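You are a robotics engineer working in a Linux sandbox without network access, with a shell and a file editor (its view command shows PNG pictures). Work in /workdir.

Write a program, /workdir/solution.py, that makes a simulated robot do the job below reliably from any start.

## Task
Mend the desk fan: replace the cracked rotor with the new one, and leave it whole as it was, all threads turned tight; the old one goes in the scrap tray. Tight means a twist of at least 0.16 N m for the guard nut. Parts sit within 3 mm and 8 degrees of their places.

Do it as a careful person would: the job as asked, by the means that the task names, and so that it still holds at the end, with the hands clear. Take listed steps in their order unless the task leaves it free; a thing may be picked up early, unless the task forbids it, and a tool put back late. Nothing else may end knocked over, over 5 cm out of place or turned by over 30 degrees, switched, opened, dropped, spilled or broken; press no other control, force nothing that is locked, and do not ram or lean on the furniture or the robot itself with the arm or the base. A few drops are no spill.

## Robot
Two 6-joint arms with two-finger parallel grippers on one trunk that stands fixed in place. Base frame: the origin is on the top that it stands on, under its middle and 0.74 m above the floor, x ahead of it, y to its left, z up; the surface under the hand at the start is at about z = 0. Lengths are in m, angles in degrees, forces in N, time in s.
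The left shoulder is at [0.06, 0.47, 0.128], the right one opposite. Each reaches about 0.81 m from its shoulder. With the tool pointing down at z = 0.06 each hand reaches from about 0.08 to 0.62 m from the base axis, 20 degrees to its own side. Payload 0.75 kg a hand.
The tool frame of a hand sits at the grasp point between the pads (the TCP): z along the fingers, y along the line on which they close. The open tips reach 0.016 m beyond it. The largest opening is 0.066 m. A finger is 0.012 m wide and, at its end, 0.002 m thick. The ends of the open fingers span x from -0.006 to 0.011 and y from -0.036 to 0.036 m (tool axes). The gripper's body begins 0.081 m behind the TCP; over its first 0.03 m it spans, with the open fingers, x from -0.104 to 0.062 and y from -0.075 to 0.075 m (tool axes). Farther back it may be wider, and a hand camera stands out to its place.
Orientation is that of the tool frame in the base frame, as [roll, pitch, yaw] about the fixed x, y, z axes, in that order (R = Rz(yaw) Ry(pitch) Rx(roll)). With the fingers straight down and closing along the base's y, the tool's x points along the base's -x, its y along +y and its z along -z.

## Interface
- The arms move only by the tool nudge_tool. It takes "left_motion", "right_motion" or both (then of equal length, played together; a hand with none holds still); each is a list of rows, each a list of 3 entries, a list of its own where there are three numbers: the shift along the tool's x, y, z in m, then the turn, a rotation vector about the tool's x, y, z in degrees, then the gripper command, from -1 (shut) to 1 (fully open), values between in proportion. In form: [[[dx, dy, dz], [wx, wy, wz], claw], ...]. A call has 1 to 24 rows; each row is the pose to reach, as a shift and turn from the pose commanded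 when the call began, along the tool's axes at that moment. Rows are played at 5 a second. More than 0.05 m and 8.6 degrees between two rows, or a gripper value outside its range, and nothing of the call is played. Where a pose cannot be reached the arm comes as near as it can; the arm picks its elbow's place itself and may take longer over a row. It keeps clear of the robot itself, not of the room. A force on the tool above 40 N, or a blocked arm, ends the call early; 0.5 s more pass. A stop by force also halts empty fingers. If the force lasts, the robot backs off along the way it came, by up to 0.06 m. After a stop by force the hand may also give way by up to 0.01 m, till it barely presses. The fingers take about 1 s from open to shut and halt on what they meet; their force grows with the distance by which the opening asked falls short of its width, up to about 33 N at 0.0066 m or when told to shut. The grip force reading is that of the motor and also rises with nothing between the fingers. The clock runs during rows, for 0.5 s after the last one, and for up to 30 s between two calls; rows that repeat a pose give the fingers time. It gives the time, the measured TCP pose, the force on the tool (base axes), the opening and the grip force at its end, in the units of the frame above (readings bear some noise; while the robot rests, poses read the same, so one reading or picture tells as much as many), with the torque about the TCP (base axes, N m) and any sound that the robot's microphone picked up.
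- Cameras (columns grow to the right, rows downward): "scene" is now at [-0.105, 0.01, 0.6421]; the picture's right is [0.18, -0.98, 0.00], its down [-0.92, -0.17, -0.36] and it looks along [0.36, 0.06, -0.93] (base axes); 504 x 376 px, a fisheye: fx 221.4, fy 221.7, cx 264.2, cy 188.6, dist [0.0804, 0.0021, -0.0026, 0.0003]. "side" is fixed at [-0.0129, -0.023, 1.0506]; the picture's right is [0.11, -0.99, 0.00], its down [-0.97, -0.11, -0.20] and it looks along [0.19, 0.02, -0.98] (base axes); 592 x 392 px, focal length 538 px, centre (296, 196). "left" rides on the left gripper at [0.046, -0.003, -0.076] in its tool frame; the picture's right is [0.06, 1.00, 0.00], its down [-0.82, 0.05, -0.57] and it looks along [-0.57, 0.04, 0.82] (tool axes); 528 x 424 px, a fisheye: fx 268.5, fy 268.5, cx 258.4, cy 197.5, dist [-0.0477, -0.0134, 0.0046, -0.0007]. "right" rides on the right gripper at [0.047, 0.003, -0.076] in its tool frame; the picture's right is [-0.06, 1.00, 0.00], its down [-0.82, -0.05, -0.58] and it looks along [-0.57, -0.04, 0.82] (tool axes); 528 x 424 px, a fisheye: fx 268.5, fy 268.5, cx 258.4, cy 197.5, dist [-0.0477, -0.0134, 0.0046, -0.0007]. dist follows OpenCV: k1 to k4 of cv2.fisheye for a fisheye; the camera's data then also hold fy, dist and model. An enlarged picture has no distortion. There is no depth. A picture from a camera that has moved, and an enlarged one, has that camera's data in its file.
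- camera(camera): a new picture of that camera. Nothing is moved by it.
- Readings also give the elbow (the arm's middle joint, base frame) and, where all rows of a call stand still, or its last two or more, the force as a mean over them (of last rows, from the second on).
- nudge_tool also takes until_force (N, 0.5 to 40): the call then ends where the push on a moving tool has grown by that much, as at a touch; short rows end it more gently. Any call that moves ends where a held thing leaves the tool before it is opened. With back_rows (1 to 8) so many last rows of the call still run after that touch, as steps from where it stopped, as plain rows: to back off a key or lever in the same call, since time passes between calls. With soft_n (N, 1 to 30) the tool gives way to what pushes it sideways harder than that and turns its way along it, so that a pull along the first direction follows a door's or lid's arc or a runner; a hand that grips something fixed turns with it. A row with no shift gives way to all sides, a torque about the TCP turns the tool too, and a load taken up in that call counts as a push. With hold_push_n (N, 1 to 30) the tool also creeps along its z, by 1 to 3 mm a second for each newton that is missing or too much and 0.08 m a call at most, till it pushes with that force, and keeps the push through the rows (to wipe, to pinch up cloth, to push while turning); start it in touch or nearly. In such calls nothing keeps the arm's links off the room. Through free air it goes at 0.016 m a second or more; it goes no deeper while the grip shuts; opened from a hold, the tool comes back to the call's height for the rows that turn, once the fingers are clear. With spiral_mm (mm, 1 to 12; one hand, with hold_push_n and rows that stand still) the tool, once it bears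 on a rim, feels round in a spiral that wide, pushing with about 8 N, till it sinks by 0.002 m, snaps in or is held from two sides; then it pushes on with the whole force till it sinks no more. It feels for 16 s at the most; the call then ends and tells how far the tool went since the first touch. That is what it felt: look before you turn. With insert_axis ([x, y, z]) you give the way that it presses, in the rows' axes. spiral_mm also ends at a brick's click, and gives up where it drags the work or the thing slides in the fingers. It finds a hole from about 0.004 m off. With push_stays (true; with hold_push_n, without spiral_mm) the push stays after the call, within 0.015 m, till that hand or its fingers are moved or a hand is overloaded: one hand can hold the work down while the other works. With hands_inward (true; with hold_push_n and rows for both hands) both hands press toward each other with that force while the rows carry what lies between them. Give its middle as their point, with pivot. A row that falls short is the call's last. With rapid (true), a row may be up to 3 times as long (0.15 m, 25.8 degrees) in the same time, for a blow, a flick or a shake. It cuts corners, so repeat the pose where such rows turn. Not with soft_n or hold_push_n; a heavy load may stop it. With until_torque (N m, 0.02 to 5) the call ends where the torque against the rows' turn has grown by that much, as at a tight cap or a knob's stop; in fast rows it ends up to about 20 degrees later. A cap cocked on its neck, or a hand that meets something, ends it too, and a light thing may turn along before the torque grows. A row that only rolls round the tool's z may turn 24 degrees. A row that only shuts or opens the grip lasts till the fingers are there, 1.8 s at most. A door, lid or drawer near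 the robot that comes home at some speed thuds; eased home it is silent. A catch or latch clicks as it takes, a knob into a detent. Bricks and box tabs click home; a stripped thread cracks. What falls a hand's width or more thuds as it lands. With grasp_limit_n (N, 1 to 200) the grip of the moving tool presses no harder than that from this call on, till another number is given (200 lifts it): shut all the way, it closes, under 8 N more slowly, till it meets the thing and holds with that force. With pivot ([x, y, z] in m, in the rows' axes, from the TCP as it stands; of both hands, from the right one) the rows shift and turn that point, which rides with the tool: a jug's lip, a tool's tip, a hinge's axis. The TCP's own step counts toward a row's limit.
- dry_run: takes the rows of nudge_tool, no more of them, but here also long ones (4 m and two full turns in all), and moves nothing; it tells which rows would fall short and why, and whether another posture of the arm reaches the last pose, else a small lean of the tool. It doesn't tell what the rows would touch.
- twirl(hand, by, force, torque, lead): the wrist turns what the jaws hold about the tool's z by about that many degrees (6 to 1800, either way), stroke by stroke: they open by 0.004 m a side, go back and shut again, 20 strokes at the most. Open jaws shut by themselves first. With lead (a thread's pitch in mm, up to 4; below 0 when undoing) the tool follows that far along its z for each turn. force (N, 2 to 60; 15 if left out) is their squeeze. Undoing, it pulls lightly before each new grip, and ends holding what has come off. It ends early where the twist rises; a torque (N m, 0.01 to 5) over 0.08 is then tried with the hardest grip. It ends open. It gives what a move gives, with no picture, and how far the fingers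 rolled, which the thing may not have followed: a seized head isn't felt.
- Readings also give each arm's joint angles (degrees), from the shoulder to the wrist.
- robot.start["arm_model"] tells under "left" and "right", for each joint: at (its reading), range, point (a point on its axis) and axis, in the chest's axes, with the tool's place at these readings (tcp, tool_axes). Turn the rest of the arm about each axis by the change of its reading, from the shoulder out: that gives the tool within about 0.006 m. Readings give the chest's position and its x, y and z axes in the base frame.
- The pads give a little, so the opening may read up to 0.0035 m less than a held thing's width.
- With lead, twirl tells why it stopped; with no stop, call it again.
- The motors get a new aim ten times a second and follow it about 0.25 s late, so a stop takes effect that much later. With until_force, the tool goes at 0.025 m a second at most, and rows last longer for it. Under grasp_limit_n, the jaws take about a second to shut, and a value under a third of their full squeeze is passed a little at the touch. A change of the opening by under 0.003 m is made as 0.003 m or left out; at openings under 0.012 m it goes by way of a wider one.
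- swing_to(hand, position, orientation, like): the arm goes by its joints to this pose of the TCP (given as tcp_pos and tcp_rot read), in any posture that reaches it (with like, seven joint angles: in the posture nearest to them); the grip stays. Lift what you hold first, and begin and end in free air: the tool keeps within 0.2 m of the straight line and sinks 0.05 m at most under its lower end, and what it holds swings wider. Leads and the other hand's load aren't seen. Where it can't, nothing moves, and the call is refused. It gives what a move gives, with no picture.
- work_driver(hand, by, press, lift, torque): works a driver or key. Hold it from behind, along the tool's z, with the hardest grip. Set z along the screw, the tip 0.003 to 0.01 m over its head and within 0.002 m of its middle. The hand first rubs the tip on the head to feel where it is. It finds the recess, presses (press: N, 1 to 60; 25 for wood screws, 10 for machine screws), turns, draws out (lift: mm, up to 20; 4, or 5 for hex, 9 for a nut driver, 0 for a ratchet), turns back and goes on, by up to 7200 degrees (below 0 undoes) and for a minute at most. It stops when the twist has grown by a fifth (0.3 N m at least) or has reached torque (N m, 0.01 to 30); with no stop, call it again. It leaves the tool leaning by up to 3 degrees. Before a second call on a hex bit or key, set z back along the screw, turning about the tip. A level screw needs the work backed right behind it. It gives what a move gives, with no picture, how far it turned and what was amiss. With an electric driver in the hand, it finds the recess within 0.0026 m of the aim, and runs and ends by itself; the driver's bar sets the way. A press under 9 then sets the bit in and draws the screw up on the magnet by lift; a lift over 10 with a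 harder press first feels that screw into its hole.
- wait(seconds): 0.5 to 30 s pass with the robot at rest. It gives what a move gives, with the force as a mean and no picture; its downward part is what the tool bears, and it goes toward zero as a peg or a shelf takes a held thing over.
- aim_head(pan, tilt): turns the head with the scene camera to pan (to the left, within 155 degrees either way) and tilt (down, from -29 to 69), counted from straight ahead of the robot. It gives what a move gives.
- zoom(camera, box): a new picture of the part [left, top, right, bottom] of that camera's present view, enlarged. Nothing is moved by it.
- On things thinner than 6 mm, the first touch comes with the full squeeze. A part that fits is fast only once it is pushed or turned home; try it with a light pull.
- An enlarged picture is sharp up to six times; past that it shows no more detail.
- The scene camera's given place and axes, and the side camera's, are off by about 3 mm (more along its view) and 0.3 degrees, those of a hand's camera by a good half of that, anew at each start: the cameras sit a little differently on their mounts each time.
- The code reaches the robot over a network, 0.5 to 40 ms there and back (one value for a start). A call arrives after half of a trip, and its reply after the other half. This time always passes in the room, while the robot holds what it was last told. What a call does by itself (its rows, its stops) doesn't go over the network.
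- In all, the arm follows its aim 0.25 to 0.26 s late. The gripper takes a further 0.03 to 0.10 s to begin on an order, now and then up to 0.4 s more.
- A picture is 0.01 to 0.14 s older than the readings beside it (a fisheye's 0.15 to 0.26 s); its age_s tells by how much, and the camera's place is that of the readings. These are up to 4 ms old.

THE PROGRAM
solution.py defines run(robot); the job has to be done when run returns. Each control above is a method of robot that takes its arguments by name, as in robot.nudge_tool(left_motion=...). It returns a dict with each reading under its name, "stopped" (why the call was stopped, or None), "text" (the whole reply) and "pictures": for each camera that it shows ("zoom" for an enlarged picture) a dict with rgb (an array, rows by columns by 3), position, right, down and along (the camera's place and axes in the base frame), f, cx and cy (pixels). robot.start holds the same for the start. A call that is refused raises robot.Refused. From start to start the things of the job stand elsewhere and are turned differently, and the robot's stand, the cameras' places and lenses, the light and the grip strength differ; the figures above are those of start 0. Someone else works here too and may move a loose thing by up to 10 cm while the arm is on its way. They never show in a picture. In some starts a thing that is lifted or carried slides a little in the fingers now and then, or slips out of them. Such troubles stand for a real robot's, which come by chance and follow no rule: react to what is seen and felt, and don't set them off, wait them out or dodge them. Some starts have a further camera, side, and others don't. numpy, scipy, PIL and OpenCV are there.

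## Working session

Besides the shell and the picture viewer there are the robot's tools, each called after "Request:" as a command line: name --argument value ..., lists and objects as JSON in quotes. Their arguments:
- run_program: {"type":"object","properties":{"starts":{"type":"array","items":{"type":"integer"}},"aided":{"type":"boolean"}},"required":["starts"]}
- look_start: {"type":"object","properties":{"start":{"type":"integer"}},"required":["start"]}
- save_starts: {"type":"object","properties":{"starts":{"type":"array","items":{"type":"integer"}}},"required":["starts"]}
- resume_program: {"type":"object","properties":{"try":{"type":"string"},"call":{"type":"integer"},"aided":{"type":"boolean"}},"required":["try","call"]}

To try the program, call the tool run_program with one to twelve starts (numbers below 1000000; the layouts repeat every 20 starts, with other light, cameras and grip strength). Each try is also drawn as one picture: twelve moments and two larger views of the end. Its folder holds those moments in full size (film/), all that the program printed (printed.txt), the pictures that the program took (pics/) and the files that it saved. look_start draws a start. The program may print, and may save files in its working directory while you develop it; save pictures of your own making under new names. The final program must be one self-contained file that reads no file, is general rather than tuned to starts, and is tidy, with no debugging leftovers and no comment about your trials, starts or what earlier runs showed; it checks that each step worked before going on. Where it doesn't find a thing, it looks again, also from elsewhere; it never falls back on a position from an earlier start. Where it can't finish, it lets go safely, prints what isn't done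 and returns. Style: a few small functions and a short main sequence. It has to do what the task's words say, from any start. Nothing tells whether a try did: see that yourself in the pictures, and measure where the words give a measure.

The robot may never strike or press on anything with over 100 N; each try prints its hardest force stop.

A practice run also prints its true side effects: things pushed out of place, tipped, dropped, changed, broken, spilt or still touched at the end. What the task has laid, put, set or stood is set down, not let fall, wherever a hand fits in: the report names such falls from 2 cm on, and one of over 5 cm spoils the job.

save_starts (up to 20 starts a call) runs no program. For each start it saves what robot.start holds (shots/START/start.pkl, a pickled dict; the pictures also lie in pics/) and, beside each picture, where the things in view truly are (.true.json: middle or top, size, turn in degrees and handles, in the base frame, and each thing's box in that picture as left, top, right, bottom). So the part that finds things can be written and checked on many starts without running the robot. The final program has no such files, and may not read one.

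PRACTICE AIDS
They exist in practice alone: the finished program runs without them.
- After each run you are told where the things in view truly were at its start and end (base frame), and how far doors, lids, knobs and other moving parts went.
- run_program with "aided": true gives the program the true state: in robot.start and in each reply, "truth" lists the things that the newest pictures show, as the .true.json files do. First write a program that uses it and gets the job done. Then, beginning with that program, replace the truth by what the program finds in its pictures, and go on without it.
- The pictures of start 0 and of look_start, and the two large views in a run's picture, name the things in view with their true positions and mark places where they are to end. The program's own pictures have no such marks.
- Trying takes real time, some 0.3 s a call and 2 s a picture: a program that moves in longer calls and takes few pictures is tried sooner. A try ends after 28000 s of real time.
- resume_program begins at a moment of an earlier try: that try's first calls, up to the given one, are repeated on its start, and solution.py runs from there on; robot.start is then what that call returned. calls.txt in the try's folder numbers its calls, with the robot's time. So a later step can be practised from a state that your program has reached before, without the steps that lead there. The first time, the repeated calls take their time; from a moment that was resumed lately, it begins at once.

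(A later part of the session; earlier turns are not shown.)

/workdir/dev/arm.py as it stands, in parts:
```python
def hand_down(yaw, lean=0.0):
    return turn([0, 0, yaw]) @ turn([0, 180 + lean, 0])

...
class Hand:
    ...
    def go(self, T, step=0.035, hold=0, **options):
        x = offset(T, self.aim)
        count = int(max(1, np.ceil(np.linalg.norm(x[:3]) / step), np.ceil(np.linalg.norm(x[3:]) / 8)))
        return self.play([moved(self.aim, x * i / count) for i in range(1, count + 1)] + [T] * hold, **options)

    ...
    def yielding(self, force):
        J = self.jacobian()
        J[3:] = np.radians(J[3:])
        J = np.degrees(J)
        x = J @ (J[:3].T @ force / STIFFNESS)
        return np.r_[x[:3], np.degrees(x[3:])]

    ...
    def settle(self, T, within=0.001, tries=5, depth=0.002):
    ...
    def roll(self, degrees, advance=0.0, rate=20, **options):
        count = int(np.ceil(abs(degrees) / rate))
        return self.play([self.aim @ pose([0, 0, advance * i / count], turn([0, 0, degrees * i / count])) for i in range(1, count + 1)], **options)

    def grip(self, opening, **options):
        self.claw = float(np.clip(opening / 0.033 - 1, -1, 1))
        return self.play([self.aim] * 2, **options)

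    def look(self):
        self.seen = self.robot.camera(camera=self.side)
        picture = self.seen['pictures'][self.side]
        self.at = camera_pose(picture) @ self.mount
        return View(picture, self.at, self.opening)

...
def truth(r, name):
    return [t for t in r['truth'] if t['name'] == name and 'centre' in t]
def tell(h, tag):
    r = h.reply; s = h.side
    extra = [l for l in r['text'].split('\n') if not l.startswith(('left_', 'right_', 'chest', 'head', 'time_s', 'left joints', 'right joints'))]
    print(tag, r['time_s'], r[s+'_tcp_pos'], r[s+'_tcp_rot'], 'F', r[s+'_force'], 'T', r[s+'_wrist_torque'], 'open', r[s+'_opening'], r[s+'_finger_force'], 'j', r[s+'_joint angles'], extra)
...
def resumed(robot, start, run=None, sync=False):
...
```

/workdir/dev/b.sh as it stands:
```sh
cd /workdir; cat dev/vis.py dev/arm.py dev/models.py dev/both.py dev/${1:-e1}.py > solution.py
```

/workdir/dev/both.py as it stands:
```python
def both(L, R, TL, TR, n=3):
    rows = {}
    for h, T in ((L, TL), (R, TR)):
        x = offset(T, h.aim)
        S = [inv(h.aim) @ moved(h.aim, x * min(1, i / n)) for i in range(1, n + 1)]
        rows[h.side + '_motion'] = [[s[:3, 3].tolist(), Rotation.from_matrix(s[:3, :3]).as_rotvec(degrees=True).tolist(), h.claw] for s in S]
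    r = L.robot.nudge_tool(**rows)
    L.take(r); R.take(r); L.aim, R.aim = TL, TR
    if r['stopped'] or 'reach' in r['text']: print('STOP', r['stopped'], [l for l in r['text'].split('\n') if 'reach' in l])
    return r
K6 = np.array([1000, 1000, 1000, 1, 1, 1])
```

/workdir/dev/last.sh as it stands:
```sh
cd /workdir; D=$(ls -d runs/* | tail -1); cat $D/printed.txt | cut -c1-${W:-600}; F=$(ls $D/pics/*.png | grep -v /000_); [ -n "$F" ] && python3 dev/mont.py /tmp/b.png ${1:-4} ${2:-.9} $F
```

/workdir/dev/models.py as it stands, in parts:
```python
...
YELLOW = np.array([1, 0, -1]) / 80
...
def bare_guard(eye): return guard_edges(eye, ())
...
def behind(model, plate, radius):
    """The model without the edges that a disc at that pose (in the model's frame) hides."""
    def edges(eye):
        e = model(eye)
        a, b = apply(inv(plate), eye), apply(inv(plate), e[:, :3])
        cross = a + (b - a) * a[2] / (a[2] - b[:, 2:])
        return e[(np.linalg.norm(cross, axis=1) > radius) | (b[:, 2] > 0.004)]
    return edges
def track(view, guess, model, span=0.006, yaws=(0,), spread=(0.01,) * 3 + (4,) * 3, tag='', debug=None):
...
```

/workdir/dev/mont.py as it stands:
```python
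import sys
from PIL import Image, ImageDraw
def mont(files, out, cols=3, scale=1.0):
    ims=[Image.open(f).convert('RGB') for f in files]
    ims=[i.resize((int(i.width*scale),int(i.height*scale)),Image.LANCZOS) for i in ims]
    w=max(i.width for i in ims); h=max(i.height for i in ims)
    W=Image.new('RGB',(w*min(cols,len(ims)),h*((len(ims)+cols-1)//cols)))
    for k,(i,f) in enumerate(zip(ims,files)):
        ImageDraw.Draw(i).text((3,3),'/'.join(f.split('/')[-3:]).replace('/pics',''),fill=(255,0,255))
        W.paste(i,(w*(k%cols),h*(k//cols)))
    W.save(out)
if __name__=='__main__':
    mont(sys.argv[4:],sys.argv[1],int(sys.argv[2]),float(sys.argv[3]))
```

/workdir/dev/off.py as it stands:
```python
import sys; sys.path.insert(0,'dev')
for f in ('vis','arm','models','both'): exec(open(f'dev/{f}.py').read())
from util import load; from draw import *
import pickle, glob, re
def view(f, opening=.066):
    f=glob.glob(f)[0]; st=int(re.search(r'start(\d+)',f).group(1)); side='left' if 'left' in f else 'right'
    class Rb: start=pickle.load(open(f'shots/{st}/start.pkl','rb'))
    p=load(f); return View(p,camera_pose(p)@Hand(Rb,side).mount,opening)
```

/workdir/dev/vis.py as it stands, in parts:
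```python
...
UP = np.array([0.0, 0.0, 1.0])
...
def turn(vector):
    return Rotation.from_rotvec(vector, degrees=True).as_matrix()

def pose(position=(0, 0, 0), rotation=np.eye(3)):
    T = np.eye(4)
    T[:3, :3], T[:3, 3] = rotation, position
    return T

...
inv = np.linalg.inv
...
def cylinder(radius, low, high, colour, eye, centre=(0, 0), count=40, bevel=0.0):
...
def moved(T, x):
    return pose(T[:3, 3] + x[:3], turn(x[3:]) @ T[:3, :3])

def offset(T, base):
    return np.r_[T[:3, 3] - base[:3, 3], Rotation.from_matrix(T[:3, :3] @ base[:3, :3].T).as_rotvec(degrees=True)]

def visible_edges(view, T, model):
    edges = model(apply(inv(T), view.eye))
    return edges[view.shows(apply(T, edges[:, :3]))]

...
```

```bash
cd /workdir; sh dev/last.sh 5 .75 | head -42
```

```text
  track held 0.93 122 [-0.6  0.1 -0.3 -0.5 -0.1 -0. ] [0.1 0.3 0.1 0.3 0.2 0.2]
  settle [[0.5, -0.2, -37.1], [2.4, 1.3, 2.3], [0.5, 0.3, -1.1], [-0.5, 0.2, 2.8], [-0.1, 0.3, -1.9]] [-0.1  0.3 -1.9 -0.2  0.1 -0.1] [ 1.5  1.3  5.4  0.6 -0.3 -0.2]
  track held 0.93 123 [-0.3 -0.3 -0.1 -0.2  0.   0. ] [0.1 0.3 0.1 0.3 0.2 0.2]
rel [ 0.   0.1 18.9  0.   0.1  0.1] [2.7 4.  6.3]
   truth desk fan [([0.308, -0.006, 0.053], -109.0, 0)]
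   truth fan guard [([0.308, -0.007, 0.122], -109.0, 0)]
  track held 0.91 123 [-0.2 -0.1 -0.  -0.4  0.1 -0. ] [0.1 0.2 0.1 0.3 0.2 0.1]
rel [-0.1  0.  13.6  0.  -0.2 -0. ] [3.1 4.  4.5]
   truth desk fan [([0.308, -0.006, 0.053], -109.0, 0)]
   truth fan guard [([0.308, -0.007, 0.117], -109.0, 0)]
  track held 0.84 123 [-0.3 -0.3 -0.  -0.2 -0.   0. ] [0.2 0.3 0.1 0.4 0.2 0.2]
rel [-0.1  0.2  9.1  0.1  0.1  0. ] [1.9 5.2 5.4]
   truth desk fan [([0.308, -0.006, 0.053], -109.0, 0)]
   truth fan guard [([0.308, -0.007, 0.112], -109.0, 0)]
  track held 0.7 123 [-0.2 -0.2 -0.1 -0.2  0.1 -0. ] [0.2 0.3 0.1 0.4 0.2 0.2]
rel [ 0.5  0.2  1.9 -0.1 -0.1 -0.1] [2.3 7.3 5.6]
   truth desk fan [([0.308, -0.006, 0.053], -109.0, 0)]
   truth fan guard [([0.307, -0.007, 0.105], -109.0, 0)]
  track held 0.89 123 [-0.2 -0.3 -0.  -0.1  0.3  0. ] [0.2 0.3 0.1 0.4 0.2 0.2]
rel [ 0.1  0.5  0.3 -0.2  0.   0. ] [ 4.8  9.  11.3]
   truth desk fan [([0.308, -0.006, 0.053], -109.0, 0)]
   truth fan guard [([0.308, -0.007, 0.104], -109.0, 0)]
  track held 0.9 124 [-0.2 -0.2  0.  -0.5  0.4 -0. ] [0.2 0.3 0.1 0.3 0.2 0.1]
rel [-0.1  0.6  0.5 -0.2 -0.1 -0.1] [ 4.4  8.8 16.5]
   truth desk fan [([0.308, -0.006, 0.053], -109.0, 0)]
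   truth fan guard [([0.308, -0.007, 0.104], -109.0, 0)]
  track held 0.91 124 [-0.2 -0.3 -0.1 -1.   0.7  0. ] [0.2 0.3 0.1 0.3 0.2 0.2]
rel [-0.   0.8  0.3 -0.2 -0.1 -0. ] [ 5.7  9.8 22.7]
   truth desk fan [([0.308, -0.006, 0.053], -109.0, 0)]
   truth fan guard [([0.308, -0.007, 0.104], -109.0, 0)]
  track on 0.92 166 [-0.4  0.1  0.6 -0.1  0.1  0.2] [0.2 0.3 0.2 0.3 0.3 0.2]
   truth desk fan [([0.308, -0.006, 0.053], -109.0, 0)]
   truth fan guard [([0.307, -0.007, 0.104], -109.0, 0)]
  settle [[1.6, 1.4, -21.2], [0.5, 0.6, -3.6], [-0.6, 0.2, -2.2], [-0.3, -0.3, -0.9]] [-0.3 -0.3 -0.9 -0.1 -0.1 -0. ] [ 1.2  1.7  0.7  0.2 -0.1 -0.2]
  track nut 0.91 46 [-3.8  1.3  4.8  0.  -0.  -0. ] [0.2 0.4 0.9 0.1 0.1 0.1]
  settle [[-4.3, 1.1, -21.2], [-0.6, -0.9, -0.3], [-0.5, -0.2, 0.5]] [-0.5 -0.2  0.5  0.1 -0.1 -0.2] [ 0.5  0.9  0.8  0.2 -0.1 -0.1]
  track nut 0.98 46 [ 0.2  0.  -1.2 -0.  -0.  -0. ] [0.1 0.3 0.6 0.1 0.1 0.1]
  settle [[-0.5, 0.1, -15.5], [-0.4, -0.2, -0.1]] [-0.4 -0.2 -0.1 -0.1  0.1  0.1] [ 0.2  0.8  0.8  0.2 -0.1 -0. ]
  track nut 0.91 46 [ 0.2 -0.2 -0.9 -0.   0.   0. ] [0.1 0.3 0.5 0.1 0.1 0.1]
  settle [[-0.3, 0.1, -1.0]] [-0.3  0.1 -1.   0.1  0.1  0.1] [ 0.2  0.8  0.8  0.2 -0.1 -0. ]
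grip 497.1 [0.1414, -0.1279, 0.0226] [-179.9, 0.0, -103.4] F [-0.2, 3.0, 9.6] T [-0.52, -0.02, 0.04] open 0.0248 32.8 j [76.7, 11.4, 0.0, 117.3, -0.1, 51.3, 0.1] []
  track held 1.0 20 [-0.4  0.8 -0.2  0.   0.  -0. ] [0.3 0.3 0.6 0.1 0.1 0.1]
```

View /tmp/b.png

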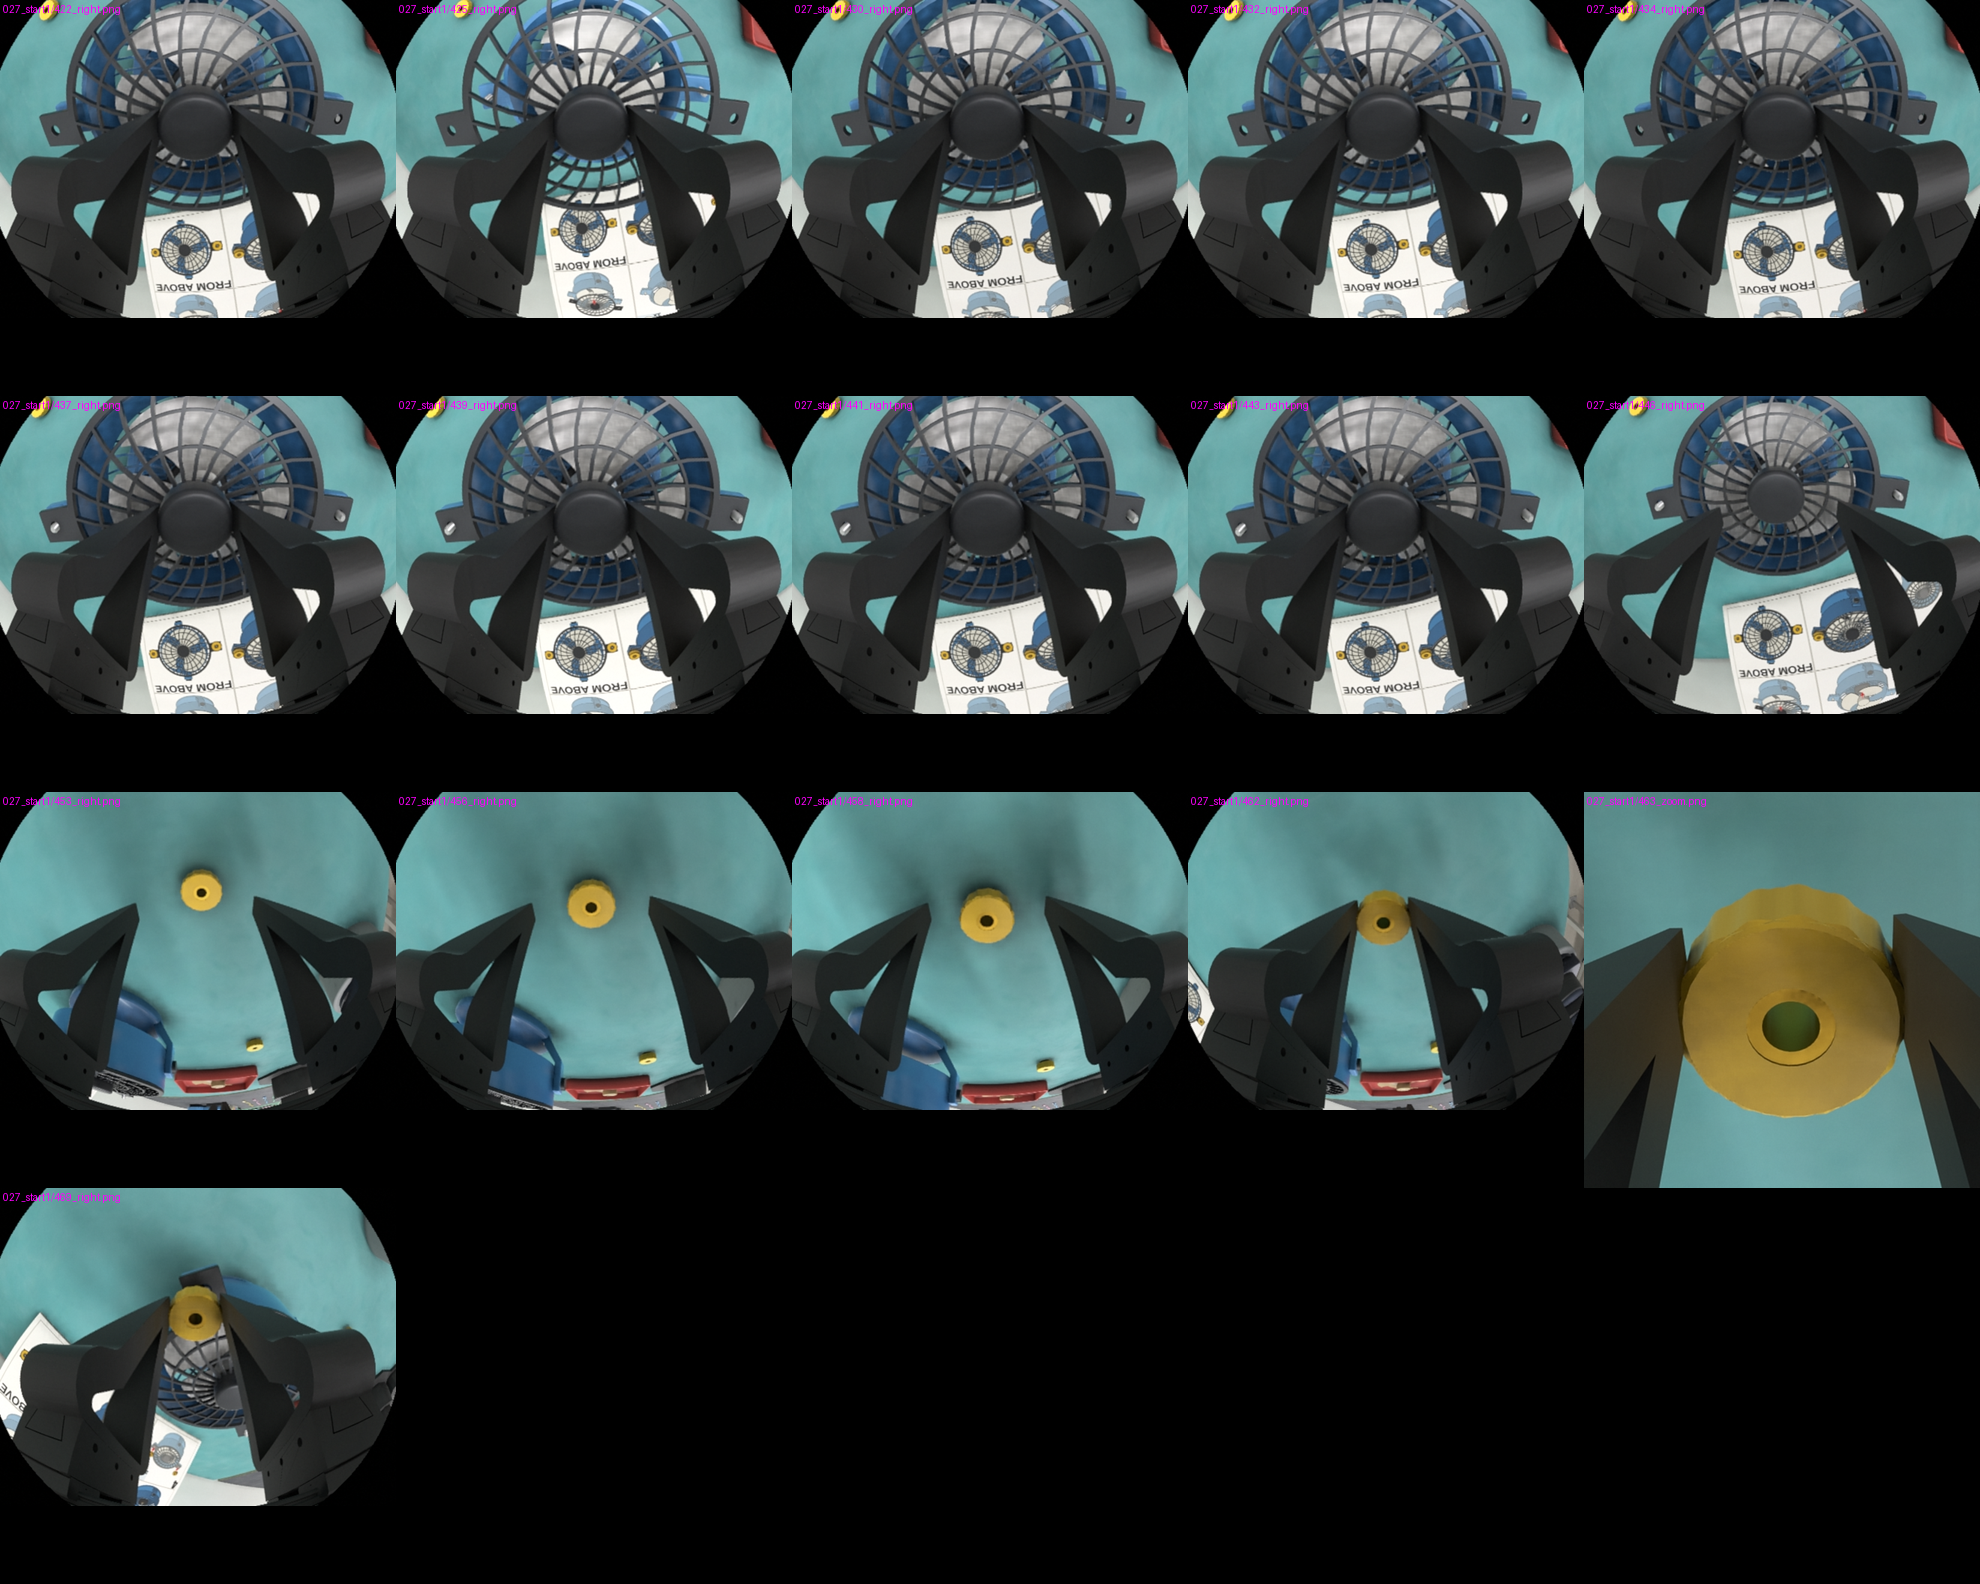

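```bash
cd /workdir
python3 - <<'E'
s=open('dev/models.py').read()
s=s.replace("| (b[:, 2] > 0.004)]","| (b[:, 2] > 0)]")
open('dev/models.py','w').write(s)
E
tail -1 runs/027_start1/calls.txt
cat > dev/e1.py <<'E'
def yaw_of(T): return np.degrees(np.arctan2(T[1, 0], T[0, 0]))
def run(robot):
    global V; V = 1
    L, R = resumed(robot, 1, run='027')
    fan = pose([.3015, -.0024, .099], Rotation.from_matrix([[-0.2679, 0.9633, 0.0185], [-0.9634, -0.2677, -0.0128], [-0.0074, -0.0212, 0.9997]]).as_matrix())
    held = pose([-.0007, .0005, .0202], turn([180, 0, 0]))
    stud = fan @ pose([.09, 0, 0])
    def tab(eye):
        e = bare_guard(eye + [.09, 0, 0]); e[:, 0] -= .09
        return e
    def at(z): return stud @ pose([0, 0, z], hand_down(180) @ held[:3, :3]) @ inv(held)
    def see(spread=(.004,) * 3 + (1,) * 3):
        nonlocal held, stud
        v = R.look()
        nut = track(v, R.at @ held, nut_edges, .002, spread=(.002,) * 3 + (.1,) * 3, tag='held'); held = inv(R.at) @ nut
        stud = track(v, stud, behind(tab, inv(stud) @ nut @ pose([0, 0, .01]), .017), .004, spread=spread, tag='stud')
        print('rel', (offset(inv(stud) @ nut, np.eye(4)) * K6).round(1), R.force, R.reply['right_wrist_torque'], [(t['centre'], t['yaw'], t['tilt']) for t in truth(R.seen, 'guard nut') + truth(R.seen, 'desk fan')])
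    for z in (.07, .04, .014):
        R.settle(at(z), .0007); see()
    R.settle(at(.012), .0005); see()
    for i in range(3):
        R.go(moved(R.aim, R.yielding(-UP * 2)), hold=1); see()
    for i in range(2):
        R.roll(70, rate=10); tell(R, 'roll')
    R.go(R.aim); see()
E
sh dev/b.sh
```

```text
410 508.0 s camera
```

Request:
resume_program --try "027_start1" --call 410 --aided true

```text
start 1: the program ran to its end; ended at 533 s after 22 calls; force stops 0; side effects: df nut is still touched; picture: runs/028_start1/film.png
truly, at the start (base frame, m): desk fan middle [0.292, 0.001, 0.053], turned -127.0 degrees; fan guard middle [0.292, 0.001, 0.104], turned -127.0 degrees; new rotor middle [0.252, -0.238, 0.014], turned -105.0 degrees; guard nut middle [0.346, 0.073, 0.106], turned -127.0 degrees; guard nut middle [0.237, -0.07, 0.106], turned -127.0 degrees; cracked rotor middle [0.289, 0.001, 0.078], turned -127.0 degrees; scrap tray top [0.26, 0.326, 0.004], turned -105.0 degrees; scrap tray middle [0.26, 0.326, 0.015], turned -105.0 degrees; leaflet middle [0.596, 0.017, 0.133], turned -92.0 degrees
truly, at the end (base frame, m): desk fan middle [0.308, -0.006, 0.053], turned -109.0 degrees; fan guard middle [0.308, -0.006, 0.104], turned -109.0 degrees; new rotor middle [0.307, -0.007, 0.078], turned -93.0 degrees; guard nut middle [0.144, 0.127, 0.008], turned -133.0 degrees; guard nut middle [0.279, -0.09, 0.112], turned 98.0 degrees; cracked rotor middle [0.251, 0.312, 0.018], turned -63.0 degrees; scrap tray top [0.26, 0.326, 0.004], turned -105.0 degrees; scrap tray middle [0.26, 0.326, 0.015], turned -105.0 degrees; leaflet middle [0.599, 0.017, 0.133], turned -92.0 degrees
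-0.1] [ 1.1  0.7  2.5  0.4 -0.2 -0.1]
  track held 1.0 19 [ 0.1 -0.2 -0.1  0.   0.  -0. ] [0.3 0.4 0.7 0.1 0.1 0.1]
  track stud 0.89 56 [ 0.2 -0.4 -0.1  0.  -0.  -0. ] [0.3 0.6 1.7 0.5 0.6 0.1]
rel [-0.3 -0.1 13.4 -0.2 -0.3  0.1] [-0.6 -1.4  4.1] [-0.23, 0.14, -0.03] [([0.144, 0.127, 0.008], -133.0, 0), ([0.28, -0.089, 0.116], -121.0, 1), ([0.308, -0.006, 0.053], -109.0, 0)]
  settle [[-0.1, -0.4, -1.4]] [-0.1 -0.4 -1.4  0.2 -0.3 -0.1] [ 1.1  0.7  2.5  0.4 -0.2 -0.1]
  track held 1.0 19 [-0.  0. -0.  0.  0. -0.] [0.3 0.4 0.7 0.1 0.1 0.1]
  track stud 0.86 57 [-0.   0.1 -0.2  0.1 -0.1 -0. ] [0.3 0.5 1.6 0.5 0.6 0.1]
rel [-0.3 -0.  13.5 -0.3 -0.4  0.1] [-0.6 -1.4  4.1] [-0.23, 0.14, -0.03] [([0.144, 0.127, 0.008], -133.0, 0), ([0.28, -0.089, 0.116], -121.0, 1), ([0.308, -0.006, 0.053], -109.0, 0)]
  track held 1.0 19 [ 0.1 -0.2  0.   0.   0.  -0. ] [0.3 0.4 0.7 0.1 0.1 0.1]
  track stud 0.87 55 [ 0.8  2.  -0.2 -0.   0.1 -0.2] [0.4 0.6 1.8 0.5 0.6 0.1]
rel [ 2.8 -0.2 10.2 -0.3 -1.   0.3] [-4.2 -4.4  3.8] [0.23, -0.3, -0.04] [([0.144, 0.127, 0.008], -133.0, 0), ([0.279, -0.09, 0.113], -122.0, 0), ([0.309, -0.005, 0.053], -109.0, 0)]
  track held 1.0 19 [-0.  -0.1  0.1  0.   0.  -0. ] [0.3 0.4 0.7 0.1 0.1 0.1]
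  track stud 0.87 53 [-0.2 -0.4 -0.1  0.1 -0.   0.1] [2.1 0.9 2.2 0.6 0.7 0.7]
rel [ 2.8 -0.5  9.9 -0.4 -1.3  0.2] [-1.  -2.8  4. ] [0.2, -0.33, 0.04] [([0.144, 0.127, 0.008], -133.0, 0), ([0.279, -0.09, 0.112], -122.0, 0), ([0.308, -0.005, 0.053], -109.0, 0)]
  track held 1.0 19 [ 0.  -0.   0.1  0.  -0.  -0. ] [0.3 0.4 0.7 0.1 0.1 0.1]
  track stud 0.85 53 [-0.1 -0.   0.1  0.   0.  -0. ] [2.1 0.9 2.2 0.6 0.7 0.7]
rel [ 2.8 -0.4  9.8 -0.4 -1.3  0.3] [ 1.   4.2 14.3] [-0.5, 0.15, -0.01] [([0.144, 0.127, 0.008], -133.0, 0), ([0.279, -0.09, 0.112], -122.0, 0), ([0.308, -0.005, 0.053], -109.0, 0)]
roll 530.5 [0.2753, -0.0885, 0.1277] [180.0, -1.7, -175.0] F [-3.5, -5.8, 6.1] T [0.08, 0.1, 0.08] open 0.024 33.0 j [59.9, 18.0, 0.0, 85.1, 1.4, 77.9, 54.6] []
roll 532.5 [0.2756, -0.0879, 0.1272] [-178.6, -0.6, 114.9] F [0.1, 1.7, 9.2] T [-0.25, 0.27, 0.08] open 0.024 32.8 j [60.0, 18.0, 0.0, 85.1, 1.3, 77.7, 124.7] []
  track held 1.0 19 [ 0.1 -0.2 -0.4  0.   0.  -0. ] [0.3 0.3 0.6 0.1 0.1 0.1]
  track stud 0.86 78 [ 1.2 -2.3  0.8  0.3  0.   0.2] [0.2 0.4 1.3 0.7 0.8 0.3]
rel [  -1.5   -1.7    8.1    1.1   -0.8 -139.7] [ 0.6  2.4 10.4] [-0.29, 0.15, 0.08] [([0.144, 0.127, 0.008], -133.0, 0), ([0.279, -0.09, 0.112], 98.0, 0), ([0.308, -0.006, 0.053], -109.0, 0)]
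```

```bash
cd /workdir; sh dev/last.sh 3 1 | head -22
```

```text
  settle [[-3.0, 0.6, 54.8], [0.1, 1.9, 0.4], [0.4, 0.0, 0.4]] [ 0.4  0.   0.4  0.3 -0.3  0.1] [ 0.4  1.4  4.6  0.6 -0.4  0.1]
  track held 0.95 19 [-0.3 -0.1  0.4  0.  -0.  -0. ] [0.3 0.4 0.7 0.1 0.1 0.1]
  track stud 0.91 75 [-2.7  0.8  0.2 -0.1 -0.3 -0. ] [0.4 0.6 2.1 0.6 0.6 0.2]
rel [ 0.8  2.9 69.7 -0.5 -0.5 -0.1] [ -6.4 -12.2  -5.8] [0.38, -0.17, 0.0] [([0.144, 0.127, 0.008], -133.0, 0), ([0.282, -0.092, 0.172], -122.0, 1), ([0.308, -0.006, 0.053], -109.0, 0)]
  settle [[-3.2, 1.8, -29.7], [-0.5, -0.7, -4.0], [0.5, -0.3, 1.3]] [ 0.5 -0.3  1.3  0.1 -0.1  0.1] [ 0.4  0.7  2.7  0.3 -0.2  0.1]
  track held 1.0 19 [-0.  -0.1  0.2  0.   0.  -0. ] [0.3 0.4 0.7 0.1 0.1 0.1]
  track stud 0.94 62 [ 1.   0.1  0.7 -0.2  0.1 -0.1] [0.3 0.5 1.7 0.5 0.6 0.1]
rel [ 0.4 -0.8 38.2  0.  -0.1  0.1] [-3.4 -6.  -0.2] [0.25, -0.13, -0.01] [([0.144, 0.127, 0.008], -133.0, 0), ([0.279, -0.09, 0.141], -121.0, 1), ([0.308, -0.006, 0.053], -109.0, 0)]
  settle [[0.5, 0.3, -24.2], [0.5, -0.5, -1.3], [0.3, 1.0, 0.5], [0.2, -0.4, 0.5]] [ 0.2 -0.4  0.5  0.  -0.2 -0.1] [ 1.1  0.7  2.5  0.4 -0.2 -0.1]
  track held 1.0 19 [ 0.1 -0.2 -0.1  0.   0.  -0. ] [0.3 0.4 0.7 0.1 0.1 0.1]
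  track stud 0.89 56 [ 0.2 -0.4 -0.1  0.  -0.  -0. ] [0.3 0.6 1.7 0.5 0.6 0.1]
rel [-0.3 -0.1 13.4 -0.2 -0.3  0.1] [-0.6 -1.4  4.1] [-0.23, 0.14, -0.03] [([0.144, 0.127, 0.008], -133.0, 0), ([0.28, -0.089, 0.116], -121.0, 1), ([0.308, -0.006, 0.053], -109.0, 0)]
  settle [[-0.1, -0.4, -1.4]] [-0.1 -0.4 -1.4  0.2 -0.3 -0.1] [ 1.1  0.7  2.5  0.4 -0.2 -0.1]
  track held 1.0 19 [-0.  0. -0.  0.  0. -0.] [0.3 0.4 0.7 0.1 0.1 0.1]
  track stud 0.86 57 [-0.   0.1 -0.2  0.1 -0.1 -0. ] [0.3 0.5 1.6 0.5 0.6 0.1]
rel [-0.3 -0.  13.5 -0.3 -0.4  0.1] [-0.6 -1.4  4.1] [-0.23, 0.14, -0.03] [([0.144, 0.127, 0.008], -133.0, 0), ([0.28, -0.089, 0.116], -121.0, 1), ([0.308, -0.006, 0.053], -109.0, 0)]
  track held 1.0 19 [ 0.1 -0.2  0.   0.   0.  -0. ] [0.3 0.4 0.7 0.1 0.1 0.1]
  track stud 0.87 55 [ 0.8  2.  -0.2 -0.   0.1 -0.2] [0.4 0.6 1.8 0.5 0.6 0.1]
rel [ 2.8 -0.2 10.2 -0.3 -1.   0.3] [-4.2 -4.4  3.8] [0.23, -0.3, -0.04] [([0.144, 0.127, 0.008], -133.0, 0), ([0.279, -0.09, 0.113], -122.0, 0), ([0.309, -0.005, 0.053], -109.0, 0)]
  track held 1.0 19 [-0.  -0.1  0.1  0.   0.  -0. ] [0.3 0.4 0.7 0.1 0.1 0.1]
  track stud 0.87 53 [-0.2 -0.4 -0.1  0.1 -0.   0.1] [2.1 0.9 2.2 0.6 0.7 0.7]
rel [ 2.8 -0.5  9.9 -0.4 -1.3  0.2] [-1.  -2.8  4. ] [0.2, -0.33, 0.04] [([0.144, 0.127, 0.008], -133.0, 0), ([0.279, -0.09, 0.112], -122.0, 0), ([0.308, -0.005, 0.053], -109.0, 0)]
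```

View /tmp/b.png

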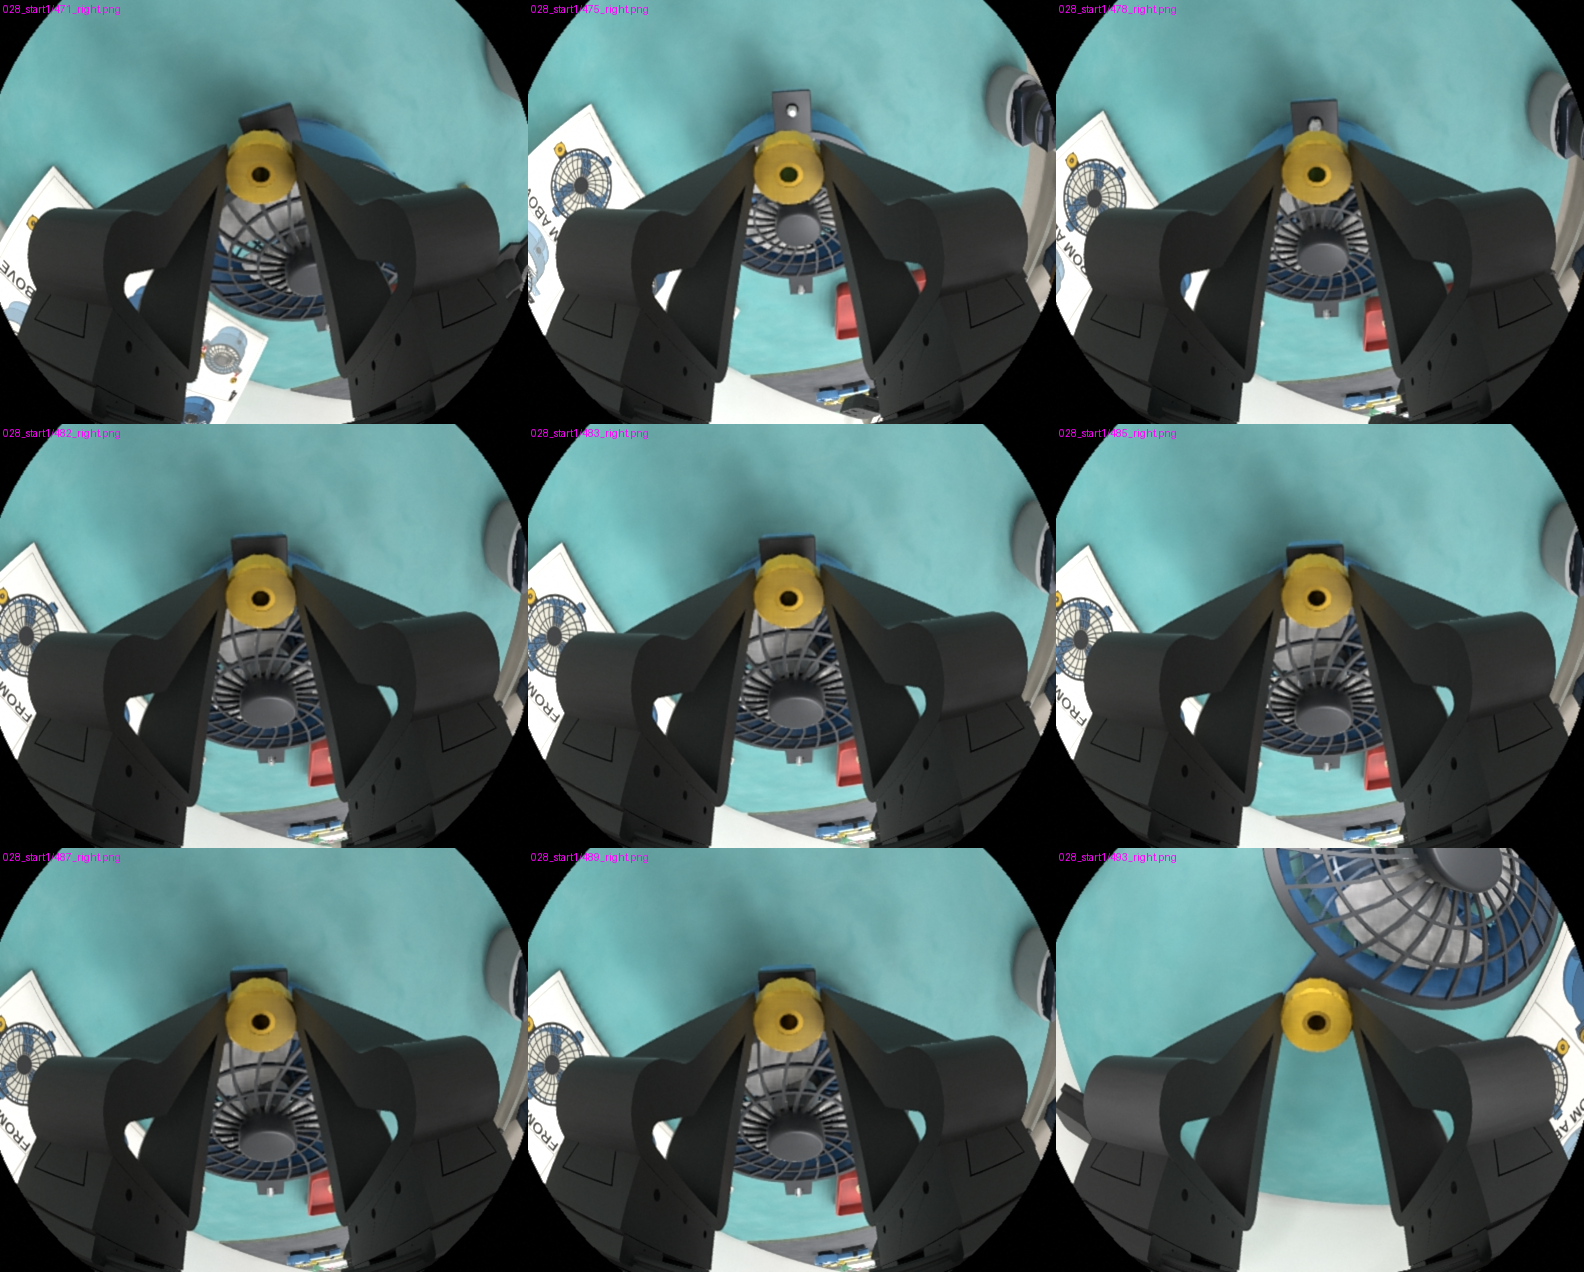

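```bash
cd /workdir; tail -1 runs/028_start1/calls.txt; cat > dev/e1.py <<'E'
def run(robot):
    global V; V = 1
    L, R = resumed(robot, 1, run='028')
    def st(tag):
        r = R.look() and R.seen
        print(tag, R.at[:3, 3], R.force, R.reply['right_wrist_torque'], R.opening, R.joints[6], [(t['centre'], t['yaw'], t['tilt']) for t in truth(r, 'guard nut')[1:] + truth(r, 'desk fan')], [l for l in R.reply['text'].split('\n') if 'heard' in l or 'stop' in l])
    R.roll(35, rate=10)
    R.go(moved(R.aim, R.yielding(UP * 4)), hold=1); st('unload')
    for i in range(8):
        R.grip(.038); R.roll(-280, rate=22); R.grip(0)
        start = R.aim
        ok = R.roll(280, .0008, rate=12, until_torque=.14); st(i)
        if not ok: break
E
sh dev/b.sh; cat > /tmp/t.py <<'E'
exec(open('dev/off.py').read())
import io,contextlib
for R_,lo,hi in ((.0127,.0053,.0147),(.013,.005,.015),(.0129,.005,.015)):
  res=[]
  for run,c,yaw,ns in (('002',[.182,-.021,.099],-96,['009','011','014','016']),('003',[.292,.001,.099],-127,['005','009','012','014','017','020','022','058'])):
    for n in ns:
        v=view(f'runs/{run}*/pics/{n}_right.png'); d={}
        with contextlib.redirect_stdout(io.StringIO()):
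            T=track(v,pose(c,turn([0,0,yaw])),guard_edges,.02,debug=d)
            for s in (-1,1):
                G=T@pose([.09*s,0,0]); e={}
                m=lambda eye: cylinder(R_,lo,hi,YELLOW,eye)
                if len(visible_edges(v,G,m))<40: continue
                N=track(v,G,m,.002,spread=(.02,)*3+(.1,)*3,debug=e)
                ray=G[:3,3]-v.eye; dist=np.linalg.norm(ray)
                res.append((dist*1000,(N[:3,3]-G[:3,3])@ray/dist*1000,d['sd'][2]*1000,*(inv(G)@N)[:3,3]*1000))
  print(R_); print(np.array(res).round(1))
E
python3 /tmp/t.py
```

```text
432 533.3 s camera
0.0127
[[225.7 -10.5   0.3   4.4  -2.8   9.2]
 [221.   -5.    0.3  -1.9  -1.2   4.5]
 [174.3  -9.6   0.2   5.   -1.7   8. ]
 [172.1  -3.8   0.2  -2.2  -1.1   3. ]
 [193.8  -9.2   0.3   6.4  -0.3   6.7]
 [171.1  -7.    0.2   3.5   2.5   5.6]
 [172.5  -3.4   0.2  -1.2  -0.7   3.1]
 [205.3  -6.    0.3   4.    0.9   4.4]
 [248.4  -9.5   0.5   8.7   1.2   3.7]
 [124.3  -3.7   0.5   1.8   0.9   3.2]
 [252.6 -10.5   0.4   9.3  -0.4   4.7]
 [124.3  -4.7   0.4   2.3   0.2   4.2]
 [123.9  -4.1   0.2   1.4  -1.5   3.6]
 [120.3  -0.6   0.4  -0.1  -0.3   0.5]
 [122.6  -0.7   1.1  -0.4  -0.2   0.6]
 [139.5  -4.7   0.3   0.5  -0.4   4.7]]
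0.013
[[225.7  -4.7   0.3   1.8  -1.5   4.1]
 [221.    0.7   0.3   0.3   0.1  -0.7]
 [174.3  -4.8   0.2   2.4  -0.5   4.2]
 [172.1   0.8   0.2   0.3   0.2  -0.8]
 [193.8  -4.    0.3   2.7  -0.4   3. ]
 [171.1  -2.4   0.2   1.2   1.3   1.8]
 [172.5   1.1   0.2   0.4   0.3  -1. ]
 [205.3  -0.5   0.3   0.4   0.1   0.2]
 [248.4  -3.1   0.5   3.    0.5   0.8]
 [124.3  -0.7   0.5   0.8   0.2   0.4]
 [252.6  -3.7   0.4   3.3  -0.2   1.7]
 [124.3  -1.6   0.4   1.1   0.4   1.4]
 [123.9  -1.    0.2   0.8  -0.5   0.8]
 [120.3   2.5   0.4   0.2   1.   -2.3]
 [122.6   2.3   1.1   0.6   0.5  -2.2]
 [139.5  -1.6   0.3   0.5  -0.3   1.6]]
0.0129
[[225.7  -6.    0.3   2.4  -1.8   5.3]
 [221.   -0.6   0.3  -0.2  -0.2   0.6]
 [174.3  -5.8   0.2   2.9  -0.7   5. ]
 [172.1  -0.2   0.2  -0.3  -0.1   0.1]
 [193.8  -5.2   0.3   3.5  -0.3   3.9]
 [171.1  -3.5   0.2   1.7   1.6   2.7]
 [172.5  -0.1   0.2  -0.    0.    0.1]
 [205.3  -1.7   0.3   1.2   0.3   1.2]
 [248.4  -4.7   0.5   4.5   0.7   1.6]
 [124.3  -1.5   0.5   1.1   0.4   1.1]
 [252.6  -5.1   0.4   4.5  -0.2   2.3]
 [124.3  -2.5   0.4   1.5   0.4   2.1]
 [123.9  -1.9   0.2   0.9  -0.7   1.6]
 [120.3   1.7   0.4   0.1   0.6  -1.6]
 [122.6   1.5   1.1   0.4   0.3  -1.5]
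 [139.5  -2.5   0.3   0.5  -0.3   2.5]]
```

Request:
resume_program --try "028_start1" --call 432 --aided true

```text
start 1: the program ran to its end; ended at 630 s after 44 calls; force stops 0; side effects: df nut is still touched; picture: runs/029_start1/film.png
truly, at the start (base frame, m): desk fan middle [0.292, 0.001, 0.053], turned -127.0 degrees; fan guard middle [0.292, 0.001, 0.104], turned -127.0 degrees; new rotor middle [0.252, -0.238, 0.014], turned -105.0 degrees; guard nut middle [0.346, 0.073, 0.106], turned -127.0 degrees; guard nut middle [0.237, -0.07, 0.106], turned -127.0 degrees; cracked rotor middle [0.289, 0.001, 0.078], turned -127.0 degrees; scrap tray top [0.26, 0.326, 0.004], turned -105.0 degrees; scrap tray middle [0.26, 0.326, 0.015], turned -105.0 degrees; leaflet middle [0.596, 0.017, 0.133], turned -92.0 degrees
truly, at the end (base frame, m): desk fan middle [0.308, -0.006, 0.053], turned -110.0 degrees; fan guard middle [0.308, -0.006, 0.104], turned -110.0 degrees; new rotor middle [0.307, -0.008, 0.078], turned -94.0 degrees; guard nut middle [0.144, 0.127, 0.008], turned -133.0 degrees; guard nut middle [0.277, -0.09, 0.107], turned -128.0 degrees; cracked rotor middle [0.251, 0.312, 0.018], turned -63.0 degrees; scrap tray top [0.26, 0.326, 0.004], turned -105.0 degrees; scrap tray middle [0.26, 0.326, 0.015], turned -105.0 degrees; leaflet middle [0.599, 0.017, 0.133], turned -92.0 degrees
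unload [ 0.2768 -0.0875  0.1272] [ 7.5 12.1 11.5] [-0.37, 0.37, 0.04] 0.024 160.4 [([0.278, -0.091, 0.112], 62.0, 0), ([0.309, -0.006, 0.053], -110.0, 0)] []
0 [ 0.2765 -0.0886  0.1249] [-3.2 -2.9 -0.2] [-0.02, 0.21, 0.04] 0.0248 159.7 [([0.278, -0.091, 0.111], 145.0, 0), ([0.308, -0.006, 0.053], -110.0, 0)] []
1 [ 0.2762 -0.0887  0.1241] [ 0.2 -0.2  1.3] [-0.03, 0.34, 0.07] 0.0248 159.5 [([0.278, -0.091, 0.11], -136.0, 0), ([0.308, -0.006, 0.053], -110.0, 0)] []
2 [ 0.277  -0.0885  0.1233] [1.5 2.3 3.6] [-0.25, 0.41, 0.05] 0.024 159.4 [([0.279, -0.091, 0.11], -57.0, 0), ([0.309, -0.006, 0.053], -109.0, 0)] []
3 [ 0.2766 -0.0882  0.1222] [-0.1  2.3  1.6] [-0.19, 0.23, 0.04] 0.0244 159.3 [([0.278, -0.091, 0.109], 28.0, 0), ([0.308, -0.007, 0.053], -110.0, 0)] []
4 [ 0.2756 -0.0881  0.1217] [-3.1 -2.9 -0.6] [0.16, 0.09, 0.07] 0.0248 159.6 [([0.277, -0.091, 0.108], 108.0, 0), ([0.308, -0.007, 0.053], -110.0, 0)] []
5 [ 0.2769 -0.0887  0.1205] [-2.1 -6.2 -0.2] [0.24, 0.1, 0.06] 0.024 159.6 [([0.278, -0.092, 0.107], -175.0, 0), ([0.308, -0.007, 0.053], -110.0, 0)] []
6 [ 0.276  -0.0881  0.1193] [-4.3 -6.9 -0.5] [0.43, -0.03, 0.03] 0.024 159.7 [([0.277, -0.091, 0.107], -91.0, 0), ([0.308, -0.007, 0.053], -110.0, 0)] []
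STOP right stopped in row 5 (right hand): the torque grew by the amount asked; the commanded pose is now the measured one
7 [ 0.2772 -0.0908  0.1195] [-4.  -6.  -5.3] [0.15, -0.18, -0.21] 0.0244 -77.2 [([0.277, -0.09, 0.107], -128.0, 0), ([0.308, -0.006, 0.053], -110.0, 0)] ['stopped in row 5 (right hand): the torque grew by the amount asked; the commanded pose is now the measured one']
```

```bash
cd /workdir
tail -8 runs/029_start1/calls.txt; cat > dev/e1.py <<'E'
def run(robot):
    global V; V = 1
    L, R = resumed(robot, 1, run='029')
    def st(tag, pic=False):
        r = R.look() and R.seen if pic else R.reply
        print(tag, R.force, R.reply['right_wrist_torque'], R.opening, R.joints[6], [(t['centre'], t['yaw'], t['tilt']) for t in truth(r, 'guard nut')[1:] + truth(r, 'desk fan')] if pic else '', [l for l in R.reply['text'].split('\n') if 'heard' in l or 'stop' in l])
    st('start', True)
    for i in range(16):
        R.roll(1.0 if i < 8 else 3, rate=1); st(i, i % 4 == 3)
    for i in range(10):
        R.roll(-2, rate=1); st(-i, i % 3 == 2)
E
sh dev/b.sh
```

```text
469 616.4 s nudge_tool
470 622.2 s nudge_tool
471 622.2 s camera
472 623.4 s nudge_tool
473 626.5 s nudge_tool
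474 627.7 s nudge_tool
475 630.0 s nudge_tool
476 630.0 s camera
```

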